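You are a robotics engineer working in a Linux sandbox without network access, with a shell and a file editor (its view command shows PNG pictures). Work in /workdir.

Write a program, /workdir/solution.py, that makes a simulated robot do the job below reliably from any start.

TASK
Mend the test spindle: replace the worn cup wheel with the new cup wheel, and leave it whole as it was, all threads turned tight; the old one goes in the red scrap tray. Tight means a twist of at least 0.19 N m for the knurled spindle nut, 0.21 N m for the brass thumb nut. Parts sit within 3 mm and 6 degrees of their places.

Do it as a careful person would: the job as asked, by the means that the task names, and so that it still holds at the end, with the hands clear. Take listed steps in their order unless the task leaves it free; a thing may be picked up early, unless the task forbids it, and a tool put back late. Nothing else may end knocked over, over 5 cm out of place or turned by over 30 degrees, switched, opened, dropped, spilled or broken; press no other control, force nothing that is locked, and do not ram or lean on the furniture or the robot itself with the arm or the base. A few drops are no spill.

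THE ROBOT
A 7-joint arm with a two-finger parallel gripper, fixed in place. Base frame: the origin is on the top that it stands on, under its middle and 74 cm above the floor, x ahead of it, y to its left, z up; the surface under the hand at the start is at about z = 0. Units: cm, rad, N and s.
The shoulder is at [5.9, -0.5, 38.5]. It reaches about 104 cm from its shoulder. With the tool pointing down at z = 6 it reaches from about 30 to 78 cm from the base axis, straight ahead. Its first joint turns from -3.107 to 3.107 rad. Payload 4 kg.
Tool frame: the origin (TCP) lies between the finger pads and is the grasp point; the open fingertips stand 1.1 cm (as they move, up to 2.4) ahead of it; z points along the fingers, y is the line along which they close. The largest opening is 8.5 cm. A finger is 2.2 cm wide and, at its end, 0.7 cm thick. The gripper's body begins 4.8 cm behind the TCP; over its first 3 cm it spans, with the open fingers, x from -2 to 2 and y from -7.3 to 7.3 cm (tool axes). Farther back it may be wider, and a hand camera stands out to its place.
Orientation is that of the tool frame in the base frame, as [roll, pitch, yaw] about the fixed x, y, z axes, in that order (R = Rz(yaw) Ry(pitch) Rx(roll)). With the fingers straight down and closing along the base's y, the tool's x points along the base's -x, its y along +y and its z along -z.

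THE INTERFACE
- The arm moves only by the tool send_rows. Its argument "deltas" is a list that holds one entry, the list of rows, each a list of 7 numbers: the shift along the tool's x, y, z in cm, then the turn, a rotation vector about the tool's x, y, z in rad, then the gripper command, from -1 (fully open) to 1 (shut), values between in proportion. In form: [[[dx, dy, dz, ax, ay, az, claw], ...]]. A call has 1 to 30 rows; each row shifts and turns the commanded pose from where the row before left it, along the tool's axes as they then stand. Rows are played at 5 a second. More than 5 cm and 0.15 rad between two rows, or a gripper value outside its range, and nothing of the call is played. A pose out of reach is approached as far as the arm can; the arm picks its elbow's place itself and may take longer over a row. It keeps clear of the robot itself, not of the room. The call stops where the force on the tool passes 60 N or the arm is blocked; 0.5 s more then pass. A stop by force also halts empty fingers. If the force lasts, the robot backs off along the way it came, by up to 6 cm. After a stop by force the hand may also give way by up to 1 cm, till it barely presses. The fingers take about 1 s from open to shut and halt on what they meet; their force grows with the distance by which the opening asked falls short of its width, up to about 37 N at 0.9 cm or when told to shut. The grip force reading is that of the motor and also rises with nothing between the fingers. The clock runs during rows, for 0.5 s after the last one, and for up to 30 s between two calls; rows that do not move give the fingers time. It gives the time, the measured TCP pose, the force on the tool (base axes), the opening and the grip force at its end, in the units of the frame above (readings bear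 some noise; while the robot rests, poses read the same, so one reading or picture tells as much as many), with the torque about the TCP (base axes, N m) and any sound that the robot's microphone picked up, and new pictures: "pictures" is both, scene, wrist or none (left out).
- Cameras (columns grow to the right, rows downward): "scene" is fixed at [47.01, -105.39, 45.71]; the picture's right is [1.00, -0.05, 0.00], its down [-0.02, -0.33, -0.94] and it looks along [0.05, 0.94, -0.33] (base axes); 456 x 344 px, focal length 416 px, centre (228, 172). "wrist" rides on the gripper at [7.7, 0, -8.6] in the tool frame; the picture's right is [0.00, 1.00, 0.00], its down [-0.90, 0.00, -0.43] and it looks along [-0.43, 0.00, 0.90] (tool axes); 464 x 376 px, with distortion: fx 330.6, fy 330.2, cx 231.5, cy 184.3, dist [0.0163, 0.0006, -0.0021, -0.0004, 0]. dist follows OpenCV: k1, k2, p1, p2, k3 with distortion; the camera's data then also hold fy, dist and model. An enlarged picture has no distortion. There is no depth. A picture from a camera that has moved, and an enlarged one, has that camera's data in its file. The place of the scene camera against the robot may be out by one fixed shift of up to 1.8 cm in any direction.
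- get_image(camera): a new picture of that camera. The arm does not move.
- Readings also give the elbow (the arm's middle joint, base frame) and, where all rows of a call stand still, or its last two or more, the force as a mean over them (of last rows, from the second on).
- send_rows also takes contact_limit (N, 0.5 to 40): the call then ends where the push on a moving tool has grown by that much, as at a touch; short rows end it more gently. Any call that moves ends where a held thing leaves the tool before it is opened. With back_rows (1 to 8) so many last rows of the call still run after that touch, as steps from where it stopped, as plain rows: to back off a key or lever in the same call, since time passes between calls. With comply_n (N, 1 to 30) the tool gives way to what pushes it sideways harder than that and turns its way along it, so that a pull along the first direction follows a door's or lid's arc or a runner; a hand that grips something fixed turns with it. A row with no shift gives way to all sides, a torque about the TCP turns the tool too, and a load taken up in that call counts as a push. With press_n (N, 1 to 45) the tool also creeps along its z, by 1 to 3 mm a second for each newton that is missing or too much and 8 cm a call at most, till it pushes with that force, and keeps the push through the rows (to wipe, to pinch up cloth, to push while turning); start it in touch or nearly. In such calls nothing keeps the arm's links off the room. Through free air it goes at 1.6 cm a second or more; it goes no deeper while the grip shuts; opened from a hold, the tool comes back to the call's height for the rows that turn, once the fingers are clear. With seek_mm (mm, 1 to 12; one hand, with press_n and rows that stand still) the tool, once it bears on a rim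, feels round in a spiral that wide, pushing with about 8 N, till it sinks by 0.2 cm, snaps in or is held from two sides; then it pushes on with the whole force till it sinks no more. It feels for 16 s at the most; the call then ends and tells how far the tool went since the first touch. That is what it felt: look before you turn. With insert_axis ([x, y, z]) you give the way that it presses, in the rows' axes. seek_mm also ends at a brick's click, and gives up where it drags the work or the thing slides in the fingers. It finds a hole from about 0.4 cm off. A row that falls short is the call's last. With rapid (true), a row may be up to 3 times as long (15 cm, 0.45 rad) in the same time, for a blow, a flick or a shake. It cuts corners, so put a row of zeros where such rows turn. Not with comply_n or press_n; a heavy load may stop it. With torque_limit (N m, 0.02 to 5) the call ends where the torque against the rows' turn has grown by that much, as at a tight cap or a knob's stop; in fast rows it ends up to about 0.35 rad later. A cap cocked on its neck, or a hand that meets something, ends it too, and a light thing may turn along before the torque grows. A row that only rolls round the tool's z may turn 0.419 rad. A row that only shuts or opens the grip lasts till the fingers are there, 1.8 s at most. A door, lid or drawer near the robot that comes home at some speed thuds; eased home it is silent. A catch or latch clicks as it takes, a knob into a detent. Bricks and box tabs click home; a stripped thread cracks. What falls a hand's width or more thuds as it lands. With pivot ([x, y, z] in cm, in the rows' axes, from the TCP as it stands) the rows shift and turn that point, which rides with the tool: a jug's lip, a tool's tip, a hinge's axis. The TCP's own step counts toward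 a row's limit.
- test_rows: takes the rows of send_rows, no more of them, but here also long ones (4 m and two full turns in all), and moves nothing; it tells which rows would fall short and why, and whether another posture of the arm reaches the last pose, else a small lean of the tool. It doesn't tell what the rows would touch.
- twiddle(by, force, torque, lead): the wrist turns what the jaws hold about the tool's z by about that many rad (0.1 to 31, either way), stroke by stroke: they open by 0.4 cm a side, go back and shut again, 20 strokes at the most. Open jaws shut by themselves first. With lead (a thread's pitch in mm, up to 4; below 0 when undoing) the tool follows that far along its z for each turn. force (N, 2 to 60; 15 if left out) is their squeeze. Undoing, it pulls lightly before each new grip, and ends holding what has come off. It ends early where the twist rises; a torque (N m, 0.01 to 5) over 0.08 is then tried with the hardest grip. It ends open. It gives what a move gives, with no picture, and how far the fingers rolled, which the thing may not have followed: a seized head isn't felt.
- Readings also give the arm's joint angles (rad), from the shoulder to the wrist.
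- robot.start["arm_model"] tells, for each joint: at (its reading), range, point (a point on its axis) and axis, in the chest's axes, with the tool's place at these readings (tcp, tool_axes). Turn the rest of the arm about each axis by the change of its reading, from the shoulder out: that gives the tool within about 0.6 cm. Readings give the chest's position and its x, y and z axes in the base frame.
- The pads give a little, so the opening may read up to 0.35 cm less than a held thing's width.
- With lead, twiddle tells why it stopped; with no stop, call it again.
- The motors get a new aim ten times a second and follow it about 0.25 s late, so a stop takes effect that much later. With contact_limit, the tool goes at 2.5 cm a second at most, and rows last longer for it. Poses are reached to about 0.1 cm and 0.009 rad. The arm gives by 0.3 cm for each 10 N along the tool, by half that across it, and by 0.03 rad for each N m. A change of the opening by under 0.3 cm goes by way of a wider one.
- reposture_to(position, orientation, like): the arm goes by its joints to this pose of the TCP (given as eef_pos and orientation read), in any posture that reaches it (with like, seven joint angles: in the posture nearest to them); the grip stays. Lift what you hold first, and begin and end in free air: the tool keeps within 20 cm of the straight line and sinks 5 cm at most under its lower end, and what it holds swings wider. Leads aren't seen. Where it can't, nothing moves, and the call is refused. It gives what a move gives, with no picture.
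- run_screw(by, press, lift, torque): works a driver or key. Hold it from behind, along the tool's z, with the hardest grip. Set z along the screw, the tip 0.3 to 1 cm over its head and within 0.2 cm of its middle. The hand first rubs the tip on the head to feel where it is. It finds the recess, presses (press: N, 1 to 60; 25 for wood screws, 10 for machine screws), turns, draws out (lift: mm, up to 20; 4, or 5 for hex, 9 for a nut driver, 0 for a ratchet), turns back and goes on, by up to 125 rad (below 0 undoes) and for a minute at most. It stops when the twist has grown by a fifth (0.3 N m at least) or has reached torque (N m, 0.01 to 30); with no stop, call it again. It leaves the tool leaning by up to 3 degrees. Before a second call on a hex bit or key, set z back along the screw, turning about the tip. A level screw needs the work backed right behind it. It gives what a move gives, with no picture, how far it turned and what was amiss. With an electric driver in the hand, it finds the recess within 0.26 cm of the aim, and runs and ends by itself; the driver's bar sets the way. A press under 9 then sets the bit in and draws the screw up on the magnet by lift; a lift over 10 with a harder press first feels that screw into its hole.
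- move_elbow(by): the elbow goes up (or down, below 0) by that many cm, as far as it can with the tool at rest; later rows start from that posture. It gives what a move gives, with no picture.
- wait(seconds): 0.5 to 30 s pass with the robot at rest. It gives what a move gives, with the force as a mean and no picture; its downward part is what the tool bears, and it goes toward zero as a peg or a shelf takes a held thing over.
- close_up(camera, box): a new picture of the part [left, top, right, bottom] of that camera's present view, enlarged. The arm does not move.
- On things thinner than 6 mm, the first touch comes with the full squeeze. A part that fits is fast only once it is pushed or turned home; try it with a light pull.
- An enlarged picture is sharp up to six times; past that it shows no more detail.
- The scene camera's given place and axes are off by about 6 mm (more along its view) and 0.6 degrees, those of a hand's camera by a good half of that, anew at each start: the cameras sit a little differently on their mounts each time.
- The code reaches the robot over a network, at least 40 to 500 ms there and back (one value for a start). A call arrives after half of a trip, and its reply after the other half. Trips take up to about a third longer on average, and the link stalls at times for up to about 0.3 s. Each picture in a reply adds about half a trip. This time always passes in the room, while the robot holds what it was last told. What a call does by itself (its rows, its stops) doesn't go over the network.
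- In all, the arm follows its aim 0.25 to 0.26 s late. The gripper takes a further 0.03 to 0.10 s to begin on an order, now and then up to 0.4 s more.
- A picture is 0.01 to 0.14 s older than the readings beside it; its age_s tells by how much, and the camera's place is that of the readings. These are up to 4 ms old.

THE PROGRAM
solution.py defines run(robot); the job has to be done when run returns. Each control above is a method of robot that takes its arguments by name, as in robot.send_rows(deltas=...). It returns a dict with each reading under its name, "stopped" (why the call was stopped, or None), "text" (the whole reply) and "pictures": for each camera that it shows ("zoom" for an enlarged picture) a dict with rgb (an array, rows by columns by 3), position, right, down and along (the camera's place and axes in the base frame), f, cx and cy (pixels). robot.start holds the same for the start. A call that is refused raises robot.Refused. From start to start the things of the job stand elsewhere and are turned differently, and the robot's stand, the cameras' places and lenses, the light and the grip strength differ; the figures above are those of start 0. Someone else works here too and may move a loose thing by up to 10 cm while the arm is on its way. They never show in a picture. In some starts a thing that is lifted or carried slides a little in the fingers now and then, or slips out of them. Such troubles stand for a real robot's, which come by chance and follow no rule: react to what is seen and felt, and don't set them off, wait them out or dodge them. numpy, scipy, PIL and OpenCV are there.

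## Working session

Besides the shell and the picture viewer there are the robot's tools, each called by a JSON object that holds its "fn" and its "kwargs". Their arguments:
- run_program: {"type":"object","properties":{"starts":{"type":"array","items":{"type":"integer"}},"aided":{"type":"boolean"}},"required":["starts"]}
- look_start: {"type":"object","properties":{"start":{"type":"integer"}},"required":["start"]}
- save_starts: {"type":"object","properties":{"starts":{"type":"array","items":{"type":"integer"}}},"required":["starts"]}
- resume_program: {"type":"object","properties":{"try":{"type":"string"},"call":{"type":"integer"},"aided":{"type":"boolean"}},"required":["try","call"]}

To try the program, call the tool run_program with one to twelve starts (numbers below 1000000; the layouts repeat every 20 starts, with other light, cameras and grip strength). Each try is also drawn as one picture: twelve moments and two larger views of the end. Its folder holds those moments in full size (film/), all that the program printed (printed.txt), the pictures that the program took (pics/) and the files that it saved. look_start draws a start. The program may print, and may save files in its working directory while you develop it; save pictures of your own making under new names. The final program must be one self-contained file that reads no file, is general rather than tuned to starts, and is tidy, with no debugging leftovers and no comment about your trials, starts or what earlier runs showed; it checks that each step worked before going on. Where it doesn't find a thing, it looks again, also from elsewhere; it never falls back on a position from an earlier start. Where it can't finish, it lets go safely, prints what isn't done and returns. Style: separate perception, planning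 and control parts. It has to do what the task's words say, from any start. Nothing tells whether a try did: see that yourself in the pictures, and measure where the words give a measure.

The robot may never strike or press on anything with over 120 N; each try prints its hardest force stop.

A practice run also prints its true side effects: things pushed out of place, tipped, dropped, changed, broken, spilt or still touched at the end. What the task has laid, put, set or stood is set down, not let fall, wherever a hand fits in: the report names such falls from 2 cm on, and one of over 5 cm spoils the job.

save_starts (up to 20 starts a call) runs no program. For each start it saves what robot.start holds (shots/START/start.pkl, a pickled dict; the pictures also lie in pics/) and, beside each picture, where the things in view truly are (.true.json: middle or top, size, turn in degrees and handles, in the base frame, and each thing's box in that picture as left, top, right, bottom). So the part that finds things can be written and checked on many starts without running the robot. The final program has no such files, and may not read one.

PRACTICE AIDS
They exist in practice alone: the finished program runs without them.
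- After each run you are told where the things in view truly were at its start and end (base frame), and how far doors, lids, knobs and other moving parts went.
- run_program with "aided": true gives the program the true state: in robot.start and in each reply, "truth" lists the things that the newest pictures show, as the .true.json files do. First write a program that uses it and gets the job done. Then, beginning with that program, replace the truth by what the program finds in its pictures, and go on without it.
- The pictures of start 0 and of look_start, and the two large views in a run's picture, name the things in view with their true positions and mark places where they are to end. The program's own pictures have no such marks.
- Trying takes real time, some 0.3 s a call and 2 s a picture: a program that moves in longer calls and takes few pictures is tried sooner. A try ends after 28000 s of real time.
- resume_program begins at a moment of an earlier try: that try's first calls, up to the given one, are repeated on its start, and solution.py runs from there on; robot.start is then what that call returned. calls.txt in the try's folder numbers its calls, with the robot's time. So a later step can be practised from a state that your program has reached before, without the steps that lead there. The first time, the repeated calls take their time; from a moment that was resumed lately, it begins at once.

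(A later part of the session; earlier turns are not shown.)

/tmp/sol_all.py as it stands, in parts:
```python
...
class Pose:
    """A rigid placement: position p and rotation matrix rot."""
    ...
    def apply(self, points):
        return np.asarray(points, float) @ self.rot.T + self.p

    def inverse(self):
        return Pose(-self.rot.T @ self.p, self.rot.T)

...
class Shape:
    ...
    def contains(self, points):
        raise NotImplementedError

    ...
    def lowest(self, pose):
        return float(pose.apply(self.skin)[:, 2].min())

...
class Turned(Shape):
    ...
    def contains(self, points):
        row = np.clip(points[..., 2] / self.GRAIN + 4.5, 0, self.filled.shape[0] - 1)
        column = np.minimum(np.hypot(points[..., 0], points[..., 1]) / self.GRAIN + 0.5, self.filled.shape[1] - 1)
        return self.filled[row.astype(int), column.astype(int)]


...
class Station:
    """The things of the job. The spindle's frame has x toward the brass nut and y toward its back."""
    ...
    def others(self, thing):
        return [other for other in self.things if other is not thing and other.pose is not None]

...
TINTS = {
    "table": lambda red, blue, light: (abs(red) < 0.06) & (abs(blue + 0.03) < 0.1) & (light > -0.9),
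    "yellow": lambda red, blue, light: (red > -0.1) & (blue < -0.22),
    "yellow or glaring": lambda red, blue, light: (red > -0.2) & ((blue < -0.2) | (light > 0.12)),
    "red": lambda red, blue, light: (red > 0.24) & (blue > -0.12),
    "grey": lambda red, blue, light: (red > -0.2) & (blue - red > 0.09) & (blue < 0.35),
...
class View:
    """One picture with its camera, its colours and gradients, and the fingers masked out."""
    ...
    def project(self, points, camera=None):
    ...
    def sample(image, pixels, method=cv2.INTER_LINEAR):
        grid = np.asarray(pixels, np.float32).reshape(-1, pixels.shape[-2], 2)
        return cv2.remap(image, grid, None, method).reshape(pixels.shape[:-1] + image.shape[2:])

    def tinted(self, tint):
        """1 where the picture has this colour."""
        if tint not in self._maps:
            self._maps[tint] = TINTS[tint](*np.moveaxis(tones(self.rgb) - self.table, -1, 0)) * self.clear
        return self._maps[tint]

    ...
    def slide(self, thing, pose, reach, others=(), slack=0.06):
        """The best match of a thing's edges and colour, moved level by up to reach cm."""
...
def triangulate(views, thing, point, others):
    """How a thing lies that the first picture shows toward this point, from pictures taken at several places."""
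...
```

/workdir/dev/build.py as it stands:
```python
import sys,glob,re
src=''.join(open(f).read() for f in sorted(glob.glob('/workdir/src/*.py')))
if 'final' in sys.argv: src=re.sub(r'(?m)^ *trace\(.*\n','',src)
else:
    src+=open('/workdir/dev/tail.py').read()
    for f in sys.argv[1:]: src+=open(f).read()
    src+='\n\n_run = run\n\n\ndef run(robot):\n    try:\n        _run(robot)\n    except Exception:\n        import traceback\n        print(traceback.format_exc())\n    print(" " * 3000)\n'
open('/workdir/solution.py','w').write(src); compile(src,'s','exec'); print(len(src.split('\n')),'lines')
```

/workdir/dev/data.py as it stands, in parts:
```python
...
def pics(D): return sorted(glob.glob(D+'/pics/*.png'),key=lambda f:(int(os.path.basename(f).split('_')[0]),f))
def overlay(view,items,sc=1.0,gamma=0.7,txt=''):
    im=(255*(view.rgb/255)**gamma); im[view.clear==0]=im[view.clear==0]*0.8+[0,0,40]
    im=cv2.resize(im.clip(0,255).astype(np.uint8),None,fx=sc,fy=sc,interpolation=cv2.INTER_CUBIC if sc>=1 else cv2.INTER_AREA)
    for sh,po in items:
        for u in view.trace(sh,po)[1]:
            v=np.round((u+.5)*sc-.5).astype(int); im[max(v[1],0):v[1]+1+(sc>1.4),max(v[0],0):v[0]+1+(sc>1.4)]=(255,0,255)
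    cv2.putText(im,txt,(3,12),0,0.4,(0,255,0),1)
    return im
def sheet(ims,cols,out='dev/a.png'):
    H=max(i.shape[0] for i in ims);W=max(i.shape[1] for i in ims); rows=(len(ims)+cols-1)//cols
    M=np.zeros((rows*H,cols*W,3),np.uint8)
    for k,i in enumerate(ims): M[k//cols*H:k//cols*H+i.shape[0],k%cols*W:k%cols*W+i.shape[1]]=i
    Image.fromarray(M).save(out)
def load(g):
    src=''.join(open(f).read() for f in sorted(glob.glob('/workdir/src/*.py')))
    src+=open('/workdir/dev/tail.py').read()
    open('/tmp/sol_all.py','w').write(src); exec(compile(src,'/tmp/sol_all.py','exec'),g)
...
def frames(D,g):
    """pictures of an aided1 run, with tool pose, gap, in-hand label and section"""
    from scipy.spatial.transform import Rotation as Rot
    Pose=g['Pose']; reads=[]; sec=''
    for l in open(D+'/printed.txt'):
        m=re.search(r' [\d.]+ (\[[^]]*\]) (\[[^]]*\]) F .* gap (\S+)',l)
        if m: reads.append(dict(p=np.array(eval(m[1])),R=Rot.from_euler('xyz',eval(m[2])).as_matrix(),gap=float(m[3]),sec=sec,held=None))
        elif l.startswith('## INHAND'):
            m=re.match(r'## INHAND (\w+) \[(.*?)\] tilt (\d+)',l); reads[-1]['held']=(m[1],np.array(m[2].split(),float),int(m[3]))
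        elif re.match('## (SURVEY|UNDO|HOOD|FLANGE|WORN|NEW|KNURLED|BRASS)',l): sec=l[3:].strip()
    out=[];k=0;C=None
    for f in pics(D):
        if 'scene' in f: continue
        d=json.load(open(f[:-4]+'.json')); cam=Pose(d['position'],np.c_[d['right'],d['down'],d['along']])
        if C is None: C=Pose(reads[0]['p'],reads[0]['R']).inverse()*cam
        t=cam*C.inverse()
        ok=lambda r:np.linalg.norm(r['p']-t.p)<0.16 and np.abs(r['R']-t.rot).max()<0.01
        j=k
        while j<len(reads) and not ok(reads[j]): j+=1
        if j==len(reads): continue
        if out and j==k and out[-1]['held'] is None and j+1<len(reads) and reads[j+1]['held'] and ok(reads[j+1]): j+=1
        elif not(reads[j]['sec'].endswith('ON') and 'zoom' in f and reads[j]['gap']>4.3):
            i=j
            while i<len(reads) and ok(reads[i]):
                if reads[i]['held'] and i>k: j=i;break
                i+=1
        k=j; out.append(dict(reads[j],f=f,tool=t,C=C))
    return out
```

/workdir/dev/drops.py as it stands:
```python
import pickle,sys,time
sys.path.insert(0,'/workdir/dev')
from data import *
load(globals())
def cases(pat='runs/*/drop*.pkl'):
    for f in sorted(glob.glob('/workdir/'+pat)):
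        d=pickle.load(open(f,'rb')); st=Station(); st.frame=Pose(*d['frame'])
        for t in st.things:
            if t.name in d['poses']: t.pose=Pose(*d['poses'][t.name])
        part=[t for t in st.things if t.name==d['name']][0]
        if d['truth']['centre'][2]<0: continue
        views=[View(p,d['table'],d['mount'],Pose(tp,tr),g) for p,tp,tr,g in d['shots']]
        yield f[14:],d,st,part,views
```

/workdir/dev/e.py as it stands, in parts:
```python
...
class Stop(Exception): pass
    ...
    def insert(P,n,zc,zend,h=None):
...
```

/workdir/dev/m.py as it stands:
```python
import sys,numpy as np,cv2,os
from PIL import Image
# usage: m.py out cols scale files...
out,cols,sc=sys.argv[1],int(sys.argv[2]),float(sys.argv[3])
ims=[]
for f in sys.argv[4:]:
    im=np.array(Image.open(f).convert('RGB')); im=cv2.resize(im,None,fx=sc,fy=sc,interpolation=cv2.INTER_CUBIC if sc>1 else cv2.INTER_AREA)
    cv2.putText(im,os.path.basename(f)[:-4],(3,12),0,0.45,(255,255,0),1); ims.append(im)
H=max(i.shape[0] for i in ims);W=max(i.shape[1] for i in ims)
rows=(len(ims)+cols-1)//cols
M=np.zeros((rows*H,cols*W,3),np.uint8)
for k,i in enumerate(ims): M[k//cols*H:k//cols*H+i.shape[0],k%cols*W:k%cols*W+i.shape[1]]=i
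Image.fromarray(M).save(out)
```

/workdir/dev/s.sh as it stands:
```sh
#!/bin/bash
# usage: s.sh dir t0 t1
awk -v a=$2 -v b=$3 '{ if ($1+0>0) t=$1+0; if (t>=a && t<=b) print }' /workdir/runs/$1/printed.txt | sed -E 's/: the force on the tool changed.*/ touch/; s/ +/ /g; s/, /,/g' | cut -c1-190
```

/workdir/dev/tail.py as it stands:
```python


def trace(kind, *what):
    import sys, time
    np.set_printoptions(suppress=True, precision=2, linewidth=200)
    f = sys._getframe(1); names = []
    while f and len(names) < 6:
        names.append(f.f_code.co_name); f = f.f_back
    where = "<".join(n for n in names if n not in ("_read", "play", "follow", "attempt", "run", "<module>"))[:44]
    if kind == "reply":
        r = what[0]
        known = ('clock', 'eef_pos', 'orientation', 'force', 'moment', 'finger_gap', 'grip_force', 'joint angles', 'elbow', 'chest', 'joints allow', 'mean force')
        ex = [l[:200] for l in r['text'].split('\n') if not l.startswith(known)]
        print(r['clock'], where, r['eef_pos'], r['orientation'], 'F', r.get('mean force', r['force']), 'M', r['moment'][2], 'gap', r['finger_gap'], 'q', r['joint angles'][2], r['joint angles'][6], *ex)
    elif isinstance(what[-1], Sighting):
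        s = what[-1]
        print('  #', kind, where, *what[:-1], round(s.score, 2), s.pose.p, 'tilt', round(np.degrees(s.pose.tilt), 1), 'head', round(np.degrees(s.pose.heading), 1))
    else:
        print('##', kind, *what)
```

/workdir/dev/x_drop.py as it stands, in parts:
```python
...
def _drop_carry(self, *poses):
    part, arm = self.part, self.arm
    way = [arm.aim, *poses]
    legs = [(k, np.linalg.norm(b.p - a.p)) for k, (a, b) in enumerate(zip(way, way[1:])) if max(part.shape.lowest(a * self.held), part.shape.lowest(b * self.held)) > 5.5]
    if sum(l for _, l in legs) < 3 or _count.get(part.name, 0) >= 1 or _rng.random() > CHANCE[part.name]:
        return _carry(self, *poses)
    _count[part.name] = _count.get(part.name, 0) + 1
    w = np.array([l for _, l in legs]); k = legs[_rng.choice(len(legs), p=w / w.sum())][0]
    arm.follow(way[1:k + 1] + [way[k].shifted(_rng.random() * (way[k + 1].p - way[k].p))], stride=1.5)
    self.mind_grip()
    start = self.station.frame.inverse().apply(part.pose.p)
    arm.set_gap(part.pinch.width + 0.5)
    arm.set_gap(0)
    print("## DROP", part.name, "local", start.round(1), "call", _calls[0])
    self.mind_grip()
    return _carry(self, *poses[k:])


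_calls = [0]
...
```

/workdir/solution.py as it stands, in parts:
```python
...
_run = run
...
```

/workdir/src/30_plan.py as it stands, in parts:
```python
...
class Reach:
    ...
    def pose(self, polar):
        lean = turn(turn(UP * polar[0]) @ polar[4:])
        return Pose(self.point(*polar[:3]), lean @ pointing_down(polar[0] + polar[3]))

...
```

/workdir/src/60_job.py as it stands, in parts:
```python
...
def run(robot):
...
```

View /workdir/runs/021_start0/film.png

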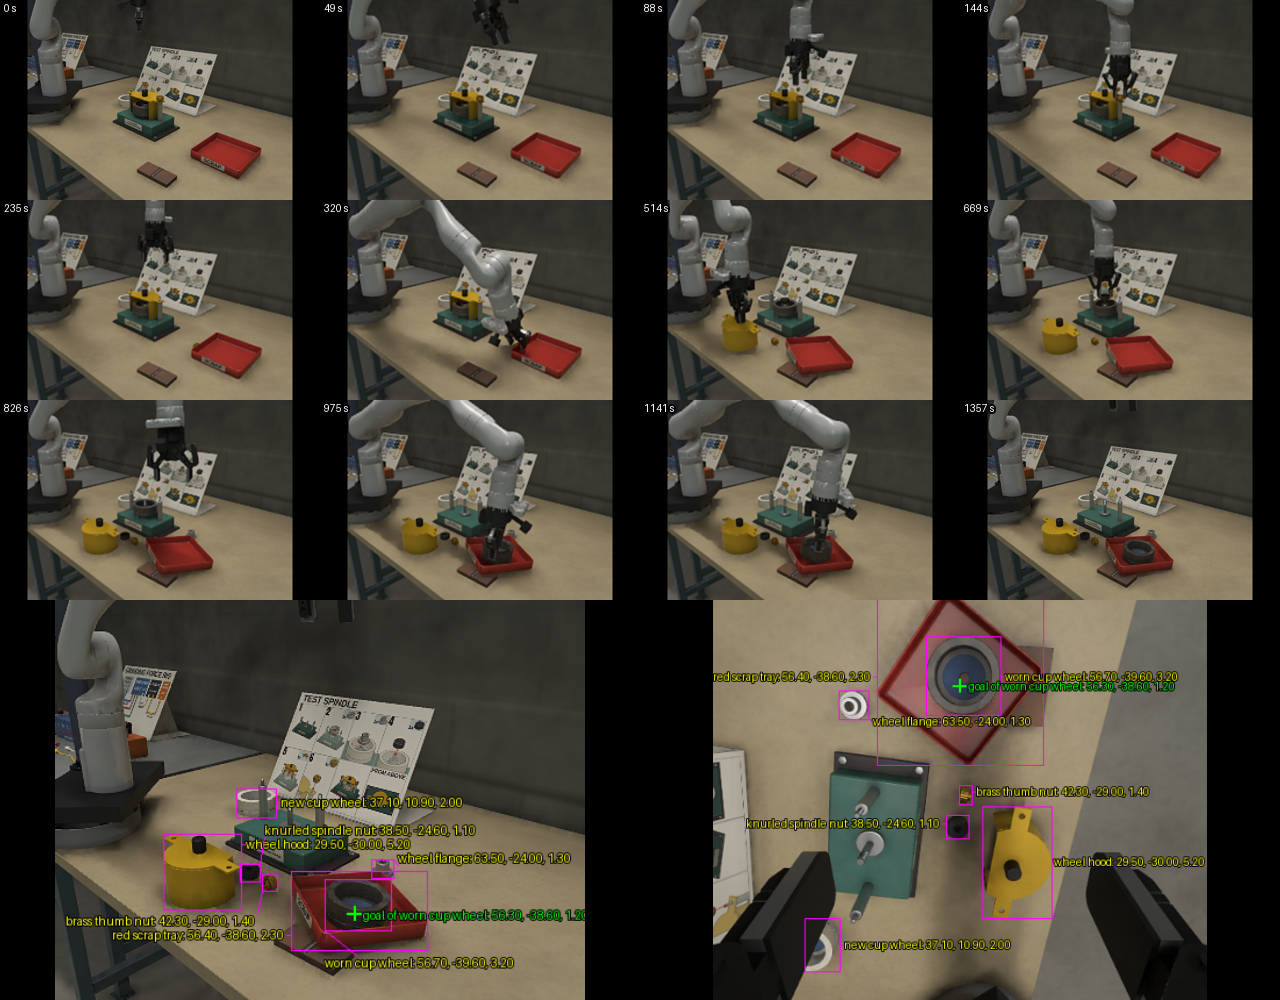

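```bash
cd /workdir; dev/s.sh 021_start12 484 500 | cut -c1-170; grep "confirm.*knurled" runs/021_start12/printed.txt | sed -E 's/ +/ /g' | awk '{print substr($3,9,10),$7}' | tr '\n' ';'; echo; grep "confirm.*brass" runs/021_start8/printed.txt | tail -3; grep -h "set_gap<close_on" runs/01[34]*/printed.txt runs/02*/printed.txt | sed -E 's/.*gap ([0-9.]+).*/\1/' | python -c "
import sys,numpy as np
g=np.array([float(x) for x in sys.stdin]); u,c=np.unique(np.round(g*20)/20,return_counts=True); print(dict(zip(u.tolist(),c.tolist())))"; n=$(grep -n "does not lie" runs/021_start12/printed.txt | head -1 | cut -d: -f1); sed -n "$((n-3)),$((n))p" runs/021_start12/printed.txt | cut -c1-150; head -3 runs/021_start12/calls.txt
```

```text
484.9 move<travel<reach_for [42.09,23.17,15.24] [-3.141,0.0,0.52] F [0.24,0.24,-0.19] M 0.02 gap 5.04 q -0.428 -0.464
486.2 move<travel<reach_for [42.05,23.17,14.94] [-3.141,0.0,0.52] F [-0.23,0.12,0.22] M 0.03 gap 5.04 q -0.424 -0.466
487.6 set_gap<reach_for<pick<take_off [42.05,23.18,14.95] [-3.141,0.0,0.52] F [0.14,-0.1,-0.16] M -0.01 gap 4.09 q -0.424 -0.466
 # confirm confirm<reach_for<pick<take_off wheel flange 0.87 [41.92 23.13 7.21] tilt 0.1 head -0.0
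489.4 move<reach_for<pick [41.93,23.03,13.5] [-3.141,0.0,0.52] F [0.05,0.01,-0.51] M 0.01 gap 4.09 q -0.401 -0.48
491.4 probe<reach_for<pick [41.94,23.16,10.46] [-3.141,0.0,0.52] F [1.4,0.0,0.6] M -0.04 gap 4.09 q -0.354 -0.511
492.9 set_gap<close_on<pick<take_off [41.95,23.14,10.44] [3.14,0.0,0.52] F [-0.2,-0.26,0.42] M -0.02 gap 2.54 q -0.353 -0.511
 # confirm confirm<check_grip<take_hold<pick<take_off wheel flange 0.85 [41.94 23.17 7.26] tilt 0.2 head -0.0
496.6 probe<pick<take_off [41.94,23.12,13.73] [3.14,0.0,0.52] F [0.8,0.3,-0.4] M 0.18 gap 1.17 q -0.396 -0.471 stopped in row 12 touch
Trying again: the wheel flange slipped out of the fingers.
498.0 back_off<free_hand [42.08,23.18,13.97] [-3.138,0.003,0.522] F [1.0,-0.5,7.4] M 0.01 gap 0.0 q -0.4 -0.456 stops so far: 1,the hardest at 66 N stopped in row 4: the 
reach_for< 0.92;check_grip 0.95;locate<set 0.96;reach_for< 0.96;check_grip 0.0;locate<set 0.96;reach_for< 0.82;check_grip 0.48;locate<set 0.88;reach_for< 0.96;check_grip 0.36;reach_for< 0.83;check_grip 0.37;locate<set 0.92;reach_for< 0.96;check_grip 0.0;locate<set 0.96;reach_for< 0.84;check_grip 0.0;locate<set 0.96;reach_for< 0.89;check_grip 0.35;locate<set 0.81;reach_for< 0.96;check_grip 0.68;check_grip 0.93;check_grip 0.94;check_grip 0.93;locate<fit 0.92;
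  # confirm confirm<check_grip<slip_on<fit brass thumb nut 0.94 [ 44.72 -12.09  13.7 ] tilt 0.5 head 29.7
  # confirm confirm<locate<fit brass thumb nut 0.95 [ 44.69 -12.13  13.09] tilt 0.6 head -45.0
  # confirm confirm<finish brass thumb nut 0.98 [ 44.65 -12.37  12.75] tilt 6.9 head -44.7
{1.25: 6, 1.3: 33, 1.35: 22, 1.4: 2, 1.45: 1, 1.5: 2, 2.35: 3, 2.4: 39, 2.45: 5, 2.5: 11, 2.55: 22, 2.6: 9, 2.65: 12, 2.7: 141, 2.75: 170, 2.8: 88, 2.85: 5, 3.05: 1, 3.45: 45, 3.5: 179, 3.55: 105, 3.6: 72, 3.65: 2, 4.0: 2, 4.05: 1, 4.1: 3, 4.15: 2}
746.1 probe<reach_for<pick [41.94, 12.03, 2.88] [3.133, 0.011, 1.576] F [0.6, 0.3, -0.5] M 0.03 gap 5.07 q -0.304 0.248 stops so far: 1, the hardest a
747.8 set_gap<close_on<pick<fetch [41.93, 12.05, 2.9] [3.129, 0.004, 1.576] F [0.15, -0.59, 0.26] M -0.01 gap 3.55 q -0.297 0.244 stops so far: 1, the
  # confirm confirm<check_grip<take_hold<pick<fetch<fit knurled spindle nut 0.0 [41.93 12.    0.02] tilt 0.7 head -56.8
Trying again: the knurled spindle nut does not lie in the fingers as it should.
1 0.2 s get_image
2 8.5 s reposture_to
3 8.7 s get_image
```

```bash
cd /workdir; cat > dev/pt.py <<'E'
# usage: pt.py out cols scale run:time ...   (first picture at or after that time)
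import sys,glob,subprocess
fs=[]
for a in sys.argv[4:]:
    r,t=a.split(':'); D='/workdir/runs/'+r
    for l in open(D+'/calls.txt'):
        w=l.split()
        if float(w[1])>=float(t) and w[3] in('get_image','close_up'):
            g=glob.glob(f'{D}/pics/{int(w[0]):03d}_*.png')
            if g: fs.append(g[0]); break
print(fs); subprocess.run(['python','/workdir/dev/m.py',*sys.argv[1:4],*fs])
E
grep -B3 "does not lie in the f" runs/021_start12/printed.txt | grep close_on | cut -d' ' -f1 | tr '\n' ' '; tail -6 runs/021_start8/printed.txt | cut -c1-140 | head -3;  grep -B4 "did not shut" runs/021_start2/printed.txt | grep -E "close_on|probe" | cut -c1-150 | head -6; python dev/pt.py dev/a.png 3 1 021_start12:741 021_start12:747.8 021_start8:1167.5
```

```text
747.8 781.8 815.4 858.1 892.1 926.4 965.3 1165.7 set_gap<overlook<finish [39.37, -6.37, 25.99] [3.141, -0.002, -0.185] F [0.08, 0.04, 0.05] M -0.01 gap 8.53 q 0.122 0.059
  # confirm confirm<finish wheel hood 0.93 [38.94 -6.35  5.24] tilt 0.2 head -45.2
  # confirm confirm<finish brass thumb nut 0.98 [ 44.65 -12.37  12.75] tilt 6.9 head -44.7
520.6 probe<reach_for<pick [44.21, 36.41, 3.33] [2.772, 0.028, 1.689] F [0.8, -0.4, 1.6] M 0.07 gap 4.1 q -0.054 -0.513
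522.4 set_gap<close_on<pick<take_off [44.17, 36.43, 3.37] [2.772, 0.028, 1.691] F [0.49, 0.33, 0.83] M 0.01 gap 4.07 q -0.052 -0.517
524.1 set_gap<close_on<pick<take_off [44.21, 36.43, 3.31] [2.773, 0.028, 1.691] F [-0.11, -0.18, 0.15] M 0.01 gap 4.12 q -0.056 -0.508
594.5 probe<reach_for<pick [44.66, 36.37, 3.13] [2.981, -0.028, 1.632] F [-0.9, 0.5, 0.0] M 0.01 gap 4.08 q -0.316 0.07
596.0 set_gap<close_on<pick<take_off [44.62, 36.38, 3.1] [2.981, -0.028, 1.632] F [-0.15, 0.1, 0.33] M -0.03 gap 4.0 q -0.316 0.07
597.7 set_gap<close_on<pick<take_off [44.63, 36.37, 3.1] [2.981, -0.028, 1.632] F [-0.01, -0.07, 0.09] M -0.01 gap 4.13 q -0.316 0.07
['/workdir/runs/021_start12/pics/327_zoom.png', '/workdir/runs/021_start12/pics/327_zoom.png']
```

View /workdir/dev/a.png

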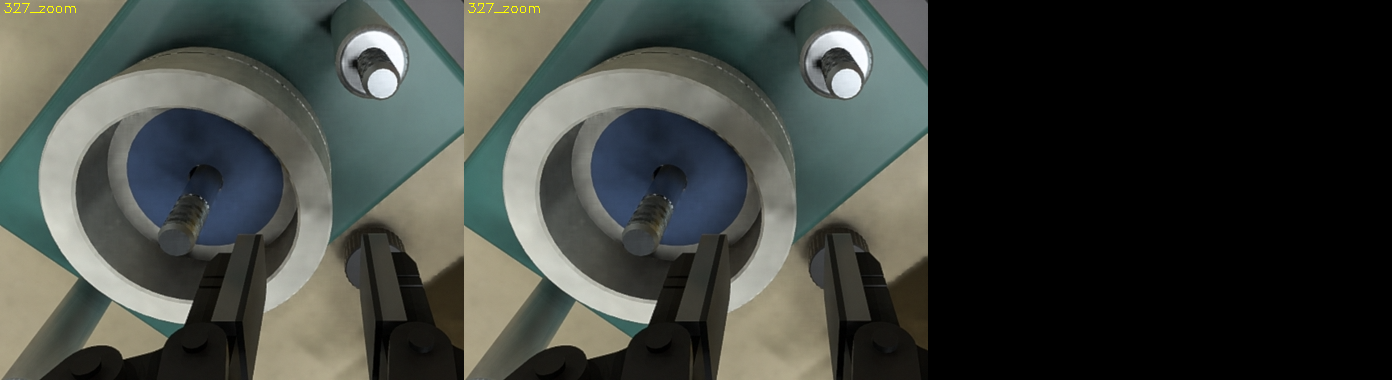

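```bash
cd /workdir; python - <<'E'
s=open('dev/tail.py').read()
s=s.replace("print('  #', kind, where,","print('  #%d' % _N[0], kind, where,")
s+='''

_N = [0]


class _Count:
    def __init__(self, robot): self._r = robot
    def __getattr__(self, k):
        v = getattr(self._r, k)
        if k in ("start", "Refused"): return v
        def f(**a):
            _N[0] += 1
            return v(**a)
        return f
'''
open('dev/tail.py','w').write(s)
b=open('dev/build.py').read().replace("_run(robot)","_run(_Count(robot))"); open('dev/build.py','w').write(b)
x=open('dev/x_drop.py').read().replace('"call", _calls[0])','"call", _N[0])'); open('dev/x_drop.py','w').write(x)
import sys; sys.path.insert(0,'dev')
from data import *
import subprocess
fs=[f for f in pics('runs/021_start12') if 'zoom' in f and 11.3<json.load(open(f[:-4]+'.json'))['position'][2]<11.7 and int(os.path.basename(f)[:3])>340]
print([os.path.basename(f) for f in fs]); g=[f for f in pics('runs/021_start8') if 'zoom' in f][-1]
subprocess.run(['python','dev/m.py','dev/a.png','3','1',fs[0],fs[1],g])
E
```

```text
['357_zoom.png', '385_zoom.png', '421_zoom.png', '450_zoom.png', '463_zoom.png', '576_zoom.png']
```

View /workdir/dev/a.png

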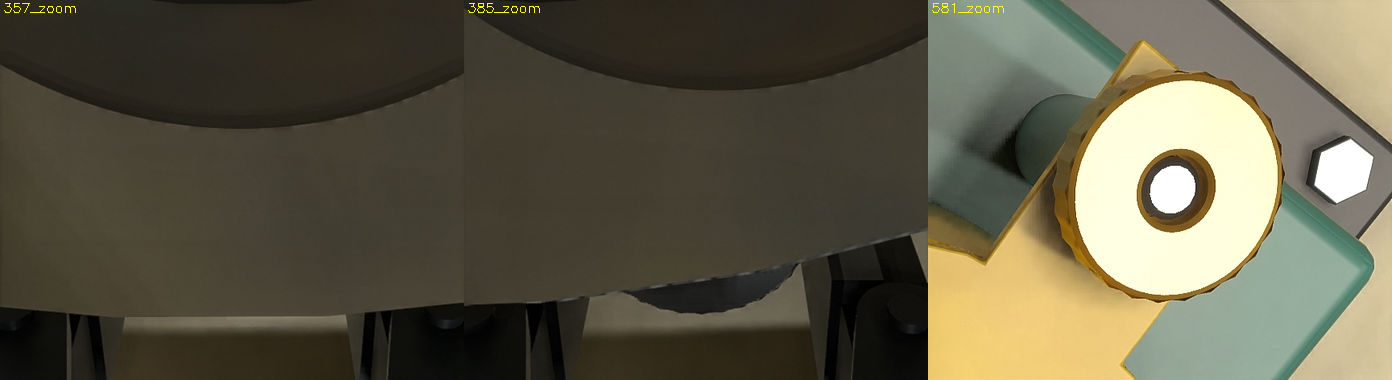

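```bash
cd /workdir; cat >> dev/drops.py <<'E'

def settles(pat):
    for f in sorted(glob.glob('/workdir/runs/'+pat),key=lambda f:(f.rsplit('/',1)[0],len(f),f)):
        d=pickle.load(open(f,'rb')); st=Station(); st.frame=Pose(*d['frame'])
        for t in st.things:
            if t.name in d['poses']: t.pose=Pose(*d['poses'][t.name])
        part=[t for t in st.things if t.name==d['name']][0]; views=[]
        for x in d['views']:
            v=View.__new__(View); v.__dict__={k:Pose(*y) if isinstance(y,tuple) else y for k,y in x.items()}; v.rgb=np.float32(v.rgb)
            sm=cv2.GaussianBlur(np.log(v.rgb+20),(0,0),1.0); v.gradients=[cv2.Sobel(sm,cv2.CV_32F,*o,scale=0.44)*v.clear[...,None] for o in((1,0),(0,1))]; views.append(v)
        yield f[14:],d,st,part,views
E
cat > dev/t17.py <<'E'
import sys; sys.path.insert(0,'dev')
from drops import *
ims=[]
for pat in sys.argv[1:]:
  for f,d,st,part,V in settles(pat):
    o=st.others(part); s=triangulate(V,part,d['point'],o); c=np.array(d['truth']['centre'])
    print(f,round(s.score,2),[round(v.slide(part,s.pose,0,o).score,2) for v in V],s.pose.apply(part.shape.middle)-c,round(np.degrees(s.pose.tilt)),d['truth']['tilt'])
    ims+=[overlay(v,[(part.shape,s.pose)],sc=0.8,txt=f) for v in V]
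sheet(ims,3)
E
python dev/t17.py 021_start2/settle8.pkl 021_start14/settle3.pkl; grep -h "settle" runs/021_start[02]/printed.txt | sed -E 's/.*(nut|flange|wheel|tray) ([0-9.]+) .*/\2/' | tr '\n' ' '
```

```text
021_start2/settle8.pkl 0.69 [0.76, 0.69, 0.61] [ 0.007 -0.067  0.129] 130 131
021_start14/settle3.pkl 0.82 [0.84, 0.8, 0.82] [ 0.04  -0.036  0.143] 90 90
0.94 0.92 0.6 0.36 0.27 0.97 0.97 0.46 0.83 0.91 0.96 0.93 0.94 0.94 0.94 0.95 0.94 0.95 0.94 0.94 0.74 0.57 0.75 0.59 0.53 0.69 0.7 0.59 0.58 0.67 0.46 0.51 0.38 0.29 0.34 0.57 0.68 0.69 0.0 0.43 0.6 0.61 0.43 0.58 0.25 0.61 0.57 
```

View /workdir/dev/a.png

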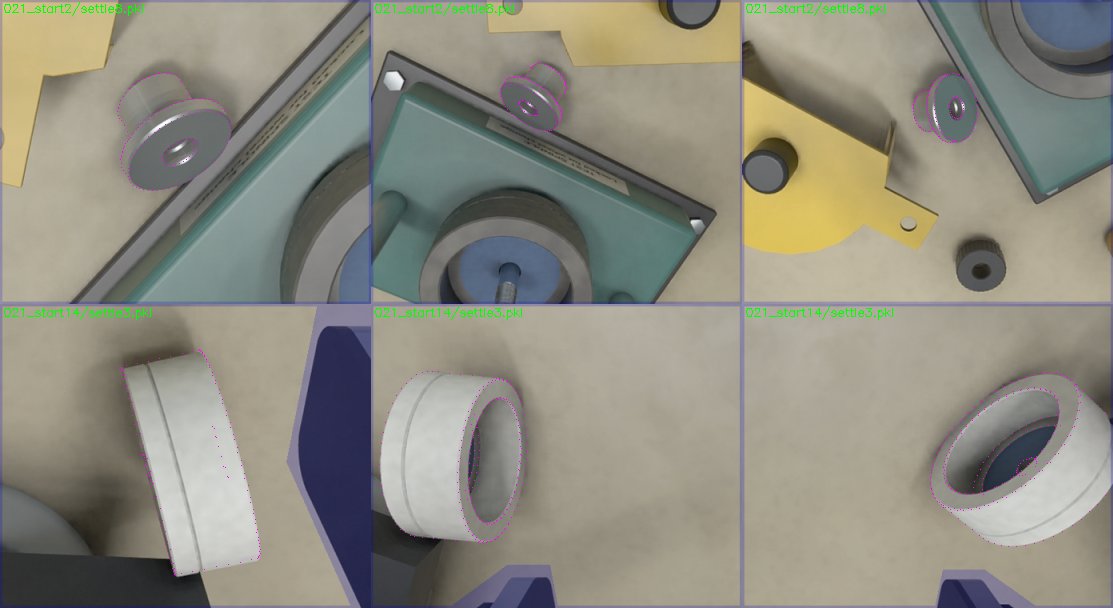

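```bash
cd /workdir; cat > dev/t18.py <<'E'
import sys; sys.path.insert(0,'dev')
from drops import *
from scipy.spatial import cKDTree
TINTS['any']=lambda r,b,l:l>-99
for pat in sys.argv[1:]:
  for f,d,st,part,V in settles(pat):
    if not d['truth']: continue
    o=st.others(part); s=triangulate(V,part,d['point'],o); c=np.array(d['truth']['centre'])
    if s.score<0.55: continue
    tint=part.tint; part.tint='any'; raw=[round(v.slide(part,s.pose,0,o).score,2) for v in V]; fine=[round(v.slide(part,s.pose,0,o,slack=0.01).score,2) for v in V]
    sk=s.pose.apply(part.shape.skin); col=[round(float(v.sample(v.tinted(tint),v.project(sk)).mean()),2) for v in V]
    ob=np.vstack([st.frame.apply(st.body),*(t.pose.apply(t.shape.skin) for t in o)]); ins=part.shape.contains(s.pose.inverse().apply(ob)).sum()
    err=np.linalg.norm(s.pose.apply(part.shape.middle)-c)
    print(f[4:-4].replace('settle',''),part.name[:7],'TRUE ' if err<0.6 else 'false',round(s.score,2),'raw',raw,'fine',np.median(fine),'col',np.median(col),'inside',ins,'low',round(part.shape.lowest(s.pose),1),st.frame.inverse().apply(s.pose.p).round()[:2],flush=True)
E
python dev/t18.py '021*/settle*.pkl'
```

```text
start0/3 brass t false 0.6 raw [0.6, 0.74, 0.0] fine 0.42 col 0.64 inside 13 low 4.5 [1. 4.]
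start0/6 brass t TRUE  0.97 raw [0.97, 0.97, 0.97] fine 0.95 col 0.87 inside 0 low 0.1 [26. -1.]
start0/7 brass t TRUE  0.97 raw [0.97, 0.96, 0.97] fine 0.93 col 0.88 inside 0 low 0.1 [18. -9.]
start0/9 brass t TRUE  0.83 raw [0.88, 0.83, 0.8] fine 0.72 col 0.8 inside 0 low 0.2 [ 10. -15.]
start0/10 wheel f TRUE  0.91 raw [0.91, 0.91, 0.89] fine 0.89 col 0.96 inside 0 low 7.3 [ 0. -0.]
start0/12 worn cu TRUE  0.93 raw [0.96, 0.93, 0.92] fine 0.93 col 0.86 inside 0 low 0.9 [ 24. -10.]
start0/13 worn cu TRUE  0.94 raw [0.97, 0.94, 0.92] fine 0.94 col 0.86 inside 0 low 0.8 [ 24. -10.]
start0/14 worn cu TRUE  0.94 raw [0.97, 0.94, 0.92] fine 0.94 col 0.85 inside 0 low 0.9 [ 24. -10.]
start0/15 worn cu TRUE  0.94 raw [0.97, 0.94, 0.92] fine 0.94 col 0.86 inside 0 low 0.9 [ 24. -10.]
start0/16 worn cu TRUE  0.95 raw [0.97, 0.95, 0.92] fine 0.95 col 0.85 inside 0 low 0.9 [ 25. -11.]
start0/17 worn cu TRUE  0.94 raw [0.96, 0.94, 0.92] fine 0.94 col 0.87 inside 0 low 0.9 [ 25. -12.]
start0/18 worn cu TRUE  0.95 raw [0.97, 0.95, 0.92] fine 0.95 col 0.84 inside 0 low 0.8 [ 26. -11.]
start12/3 brass t TRUE  0.95 raw [0.97, 0.95, 0.95] fine 0.9 col 0.89 inside 0 low -0.1 [15.  0.]
start12/4 wheel f TRUE  0.91 raw [0.92, 0.91, 0.87] fine 0.89 col 0.95 inside 21 low 7.1 [-0.  0.]
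start12/5 knurled TRUE  0.95 raw [0.96, 0.94, 0.95] fine 0.9 col 1.0 inside 0 low -0.1 [ -0. -11.]
start14/3 new cup TRUE  0.82 raw [0.84, 0.8, 0.82] fine 0.8 col 0.89 inside 0 low 0.0 [-38.   8.]
start2/3 wheel f TRUE  0.74 raw [0.77, 0.74, 0.74] fine 0.74 col 0.74 inside 0 low 0.1 [ 3. -8.]
start2/4 wheel f false 0.57 raw [0.45, 0.57, 0.76] fine 0.49 col 0.68 inside 25 low 4.5 [-1.  2.]
start2/5 wheel f TRUE  0.75 raw [0.79, 0.75, 0.74] fine 0.74 col 0.72 inside 0 low 0.1 [ 3. -8.]
start2/6 wheel f false 0.59 raw [0.47, 0.59, 0.72] fine 0.52 col 0.7 inside 28 low 4.6 [-1.  2.]
start2/8 wheel f TRUE  0.69 raw [0.76, 0.69, 0.75] fine 0.69 col 0.79 inside 0 low 0.1 [ 3. -9.]
start2/9 wheel f TRUE  0.7 raw [0.84, 0.74, 0.76] fine 0.74 col 0.42 inside 0 low -0.0 [ 3. -9.]
start2/10 wheel f false 0.59 raw [0.64, 0.59, 0.26] fine 0.5 col 0.54 inside 5 low 2.4 [ 1. -7.]
start2/11 wheel f false 0.58 raw [0.58, 0.17, 0.65] fine 0.48 col 0.75 inside 24 low 4.1 [ 3. -0.]
start2/12 wheel f TRUE  0.67 raw [0.78, 0.67, 0.76] fine 0.62 col 0.75 inside 0 low 0.2 [ 3. -9.]
start2/18 wheel f false 0.57 raw [0.61, 0.57, 0.18] fine 0.52 col 0.86 inside 0 low 2.8 [ 4. -8.]
start2/19 wheel f false 0.68 raw [0.75, 0.73, 0.3] fine 0.62 col 0.52 inside 0 low 4.1 [10.  2.]
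start2/20 wheel f false 0.69 raw [0.69, 0.73, 0.15] fine 0.55 col 0.64 inside 0 low 2.4 [13. -6.]
start2/23 wheel f false 0.6 raw [0.61, 0.65, 0.27] fine 0.47 col 0.54 inside 0 low 4.4 [10.  3.]
start2/24 wheel f false 0.61 raw [0.82, 0.04, 0.64] fine 0.64 col 0.51 inside 9 low 4.0 [-0.  7.]
start2/26 wheel f false 0.58 raw [0.69, 0.58, 0.21] fine 0.47 col 0.51 inside 0 low 7.4 [-2. 23.]
start2/28 wheel f false 0.61 raw [0.61, 0.58, 0.64] fine 0.58 col 0.71 inside 5 low -0.6 [-10.  -4.]
start2/29 wheel f false 0.57 raw [0.72, 0.6, 0.33] fine 0.53 col 0.62 inside 0 low 4.1 [-22.  20.]
start3/3 new cup TRUE  0.93 raw [0.92, 0.93, 0.93] fine 0.93 col 0.93 inside 0 low 0.1 [-17.   1.]
start8/3 knurled TRUE  0.98 raw [0.98, 0.98, 0.97] fine 0.93 col 1.0 inside 0 low 0.2 [  6. -19.]
start8/4 wheel f TRUE  0.98 raw [0.96, 0.98, 0.98] fine 0.95 col 0.84 inside 0 low 0.0 [15. -9.]
start8/5 brass t TRUE  0.97 raw [0.97, 0.97, 0.97] fine 0.93 col 0.91 inside 0 low 0.2 [16.  0.]
```

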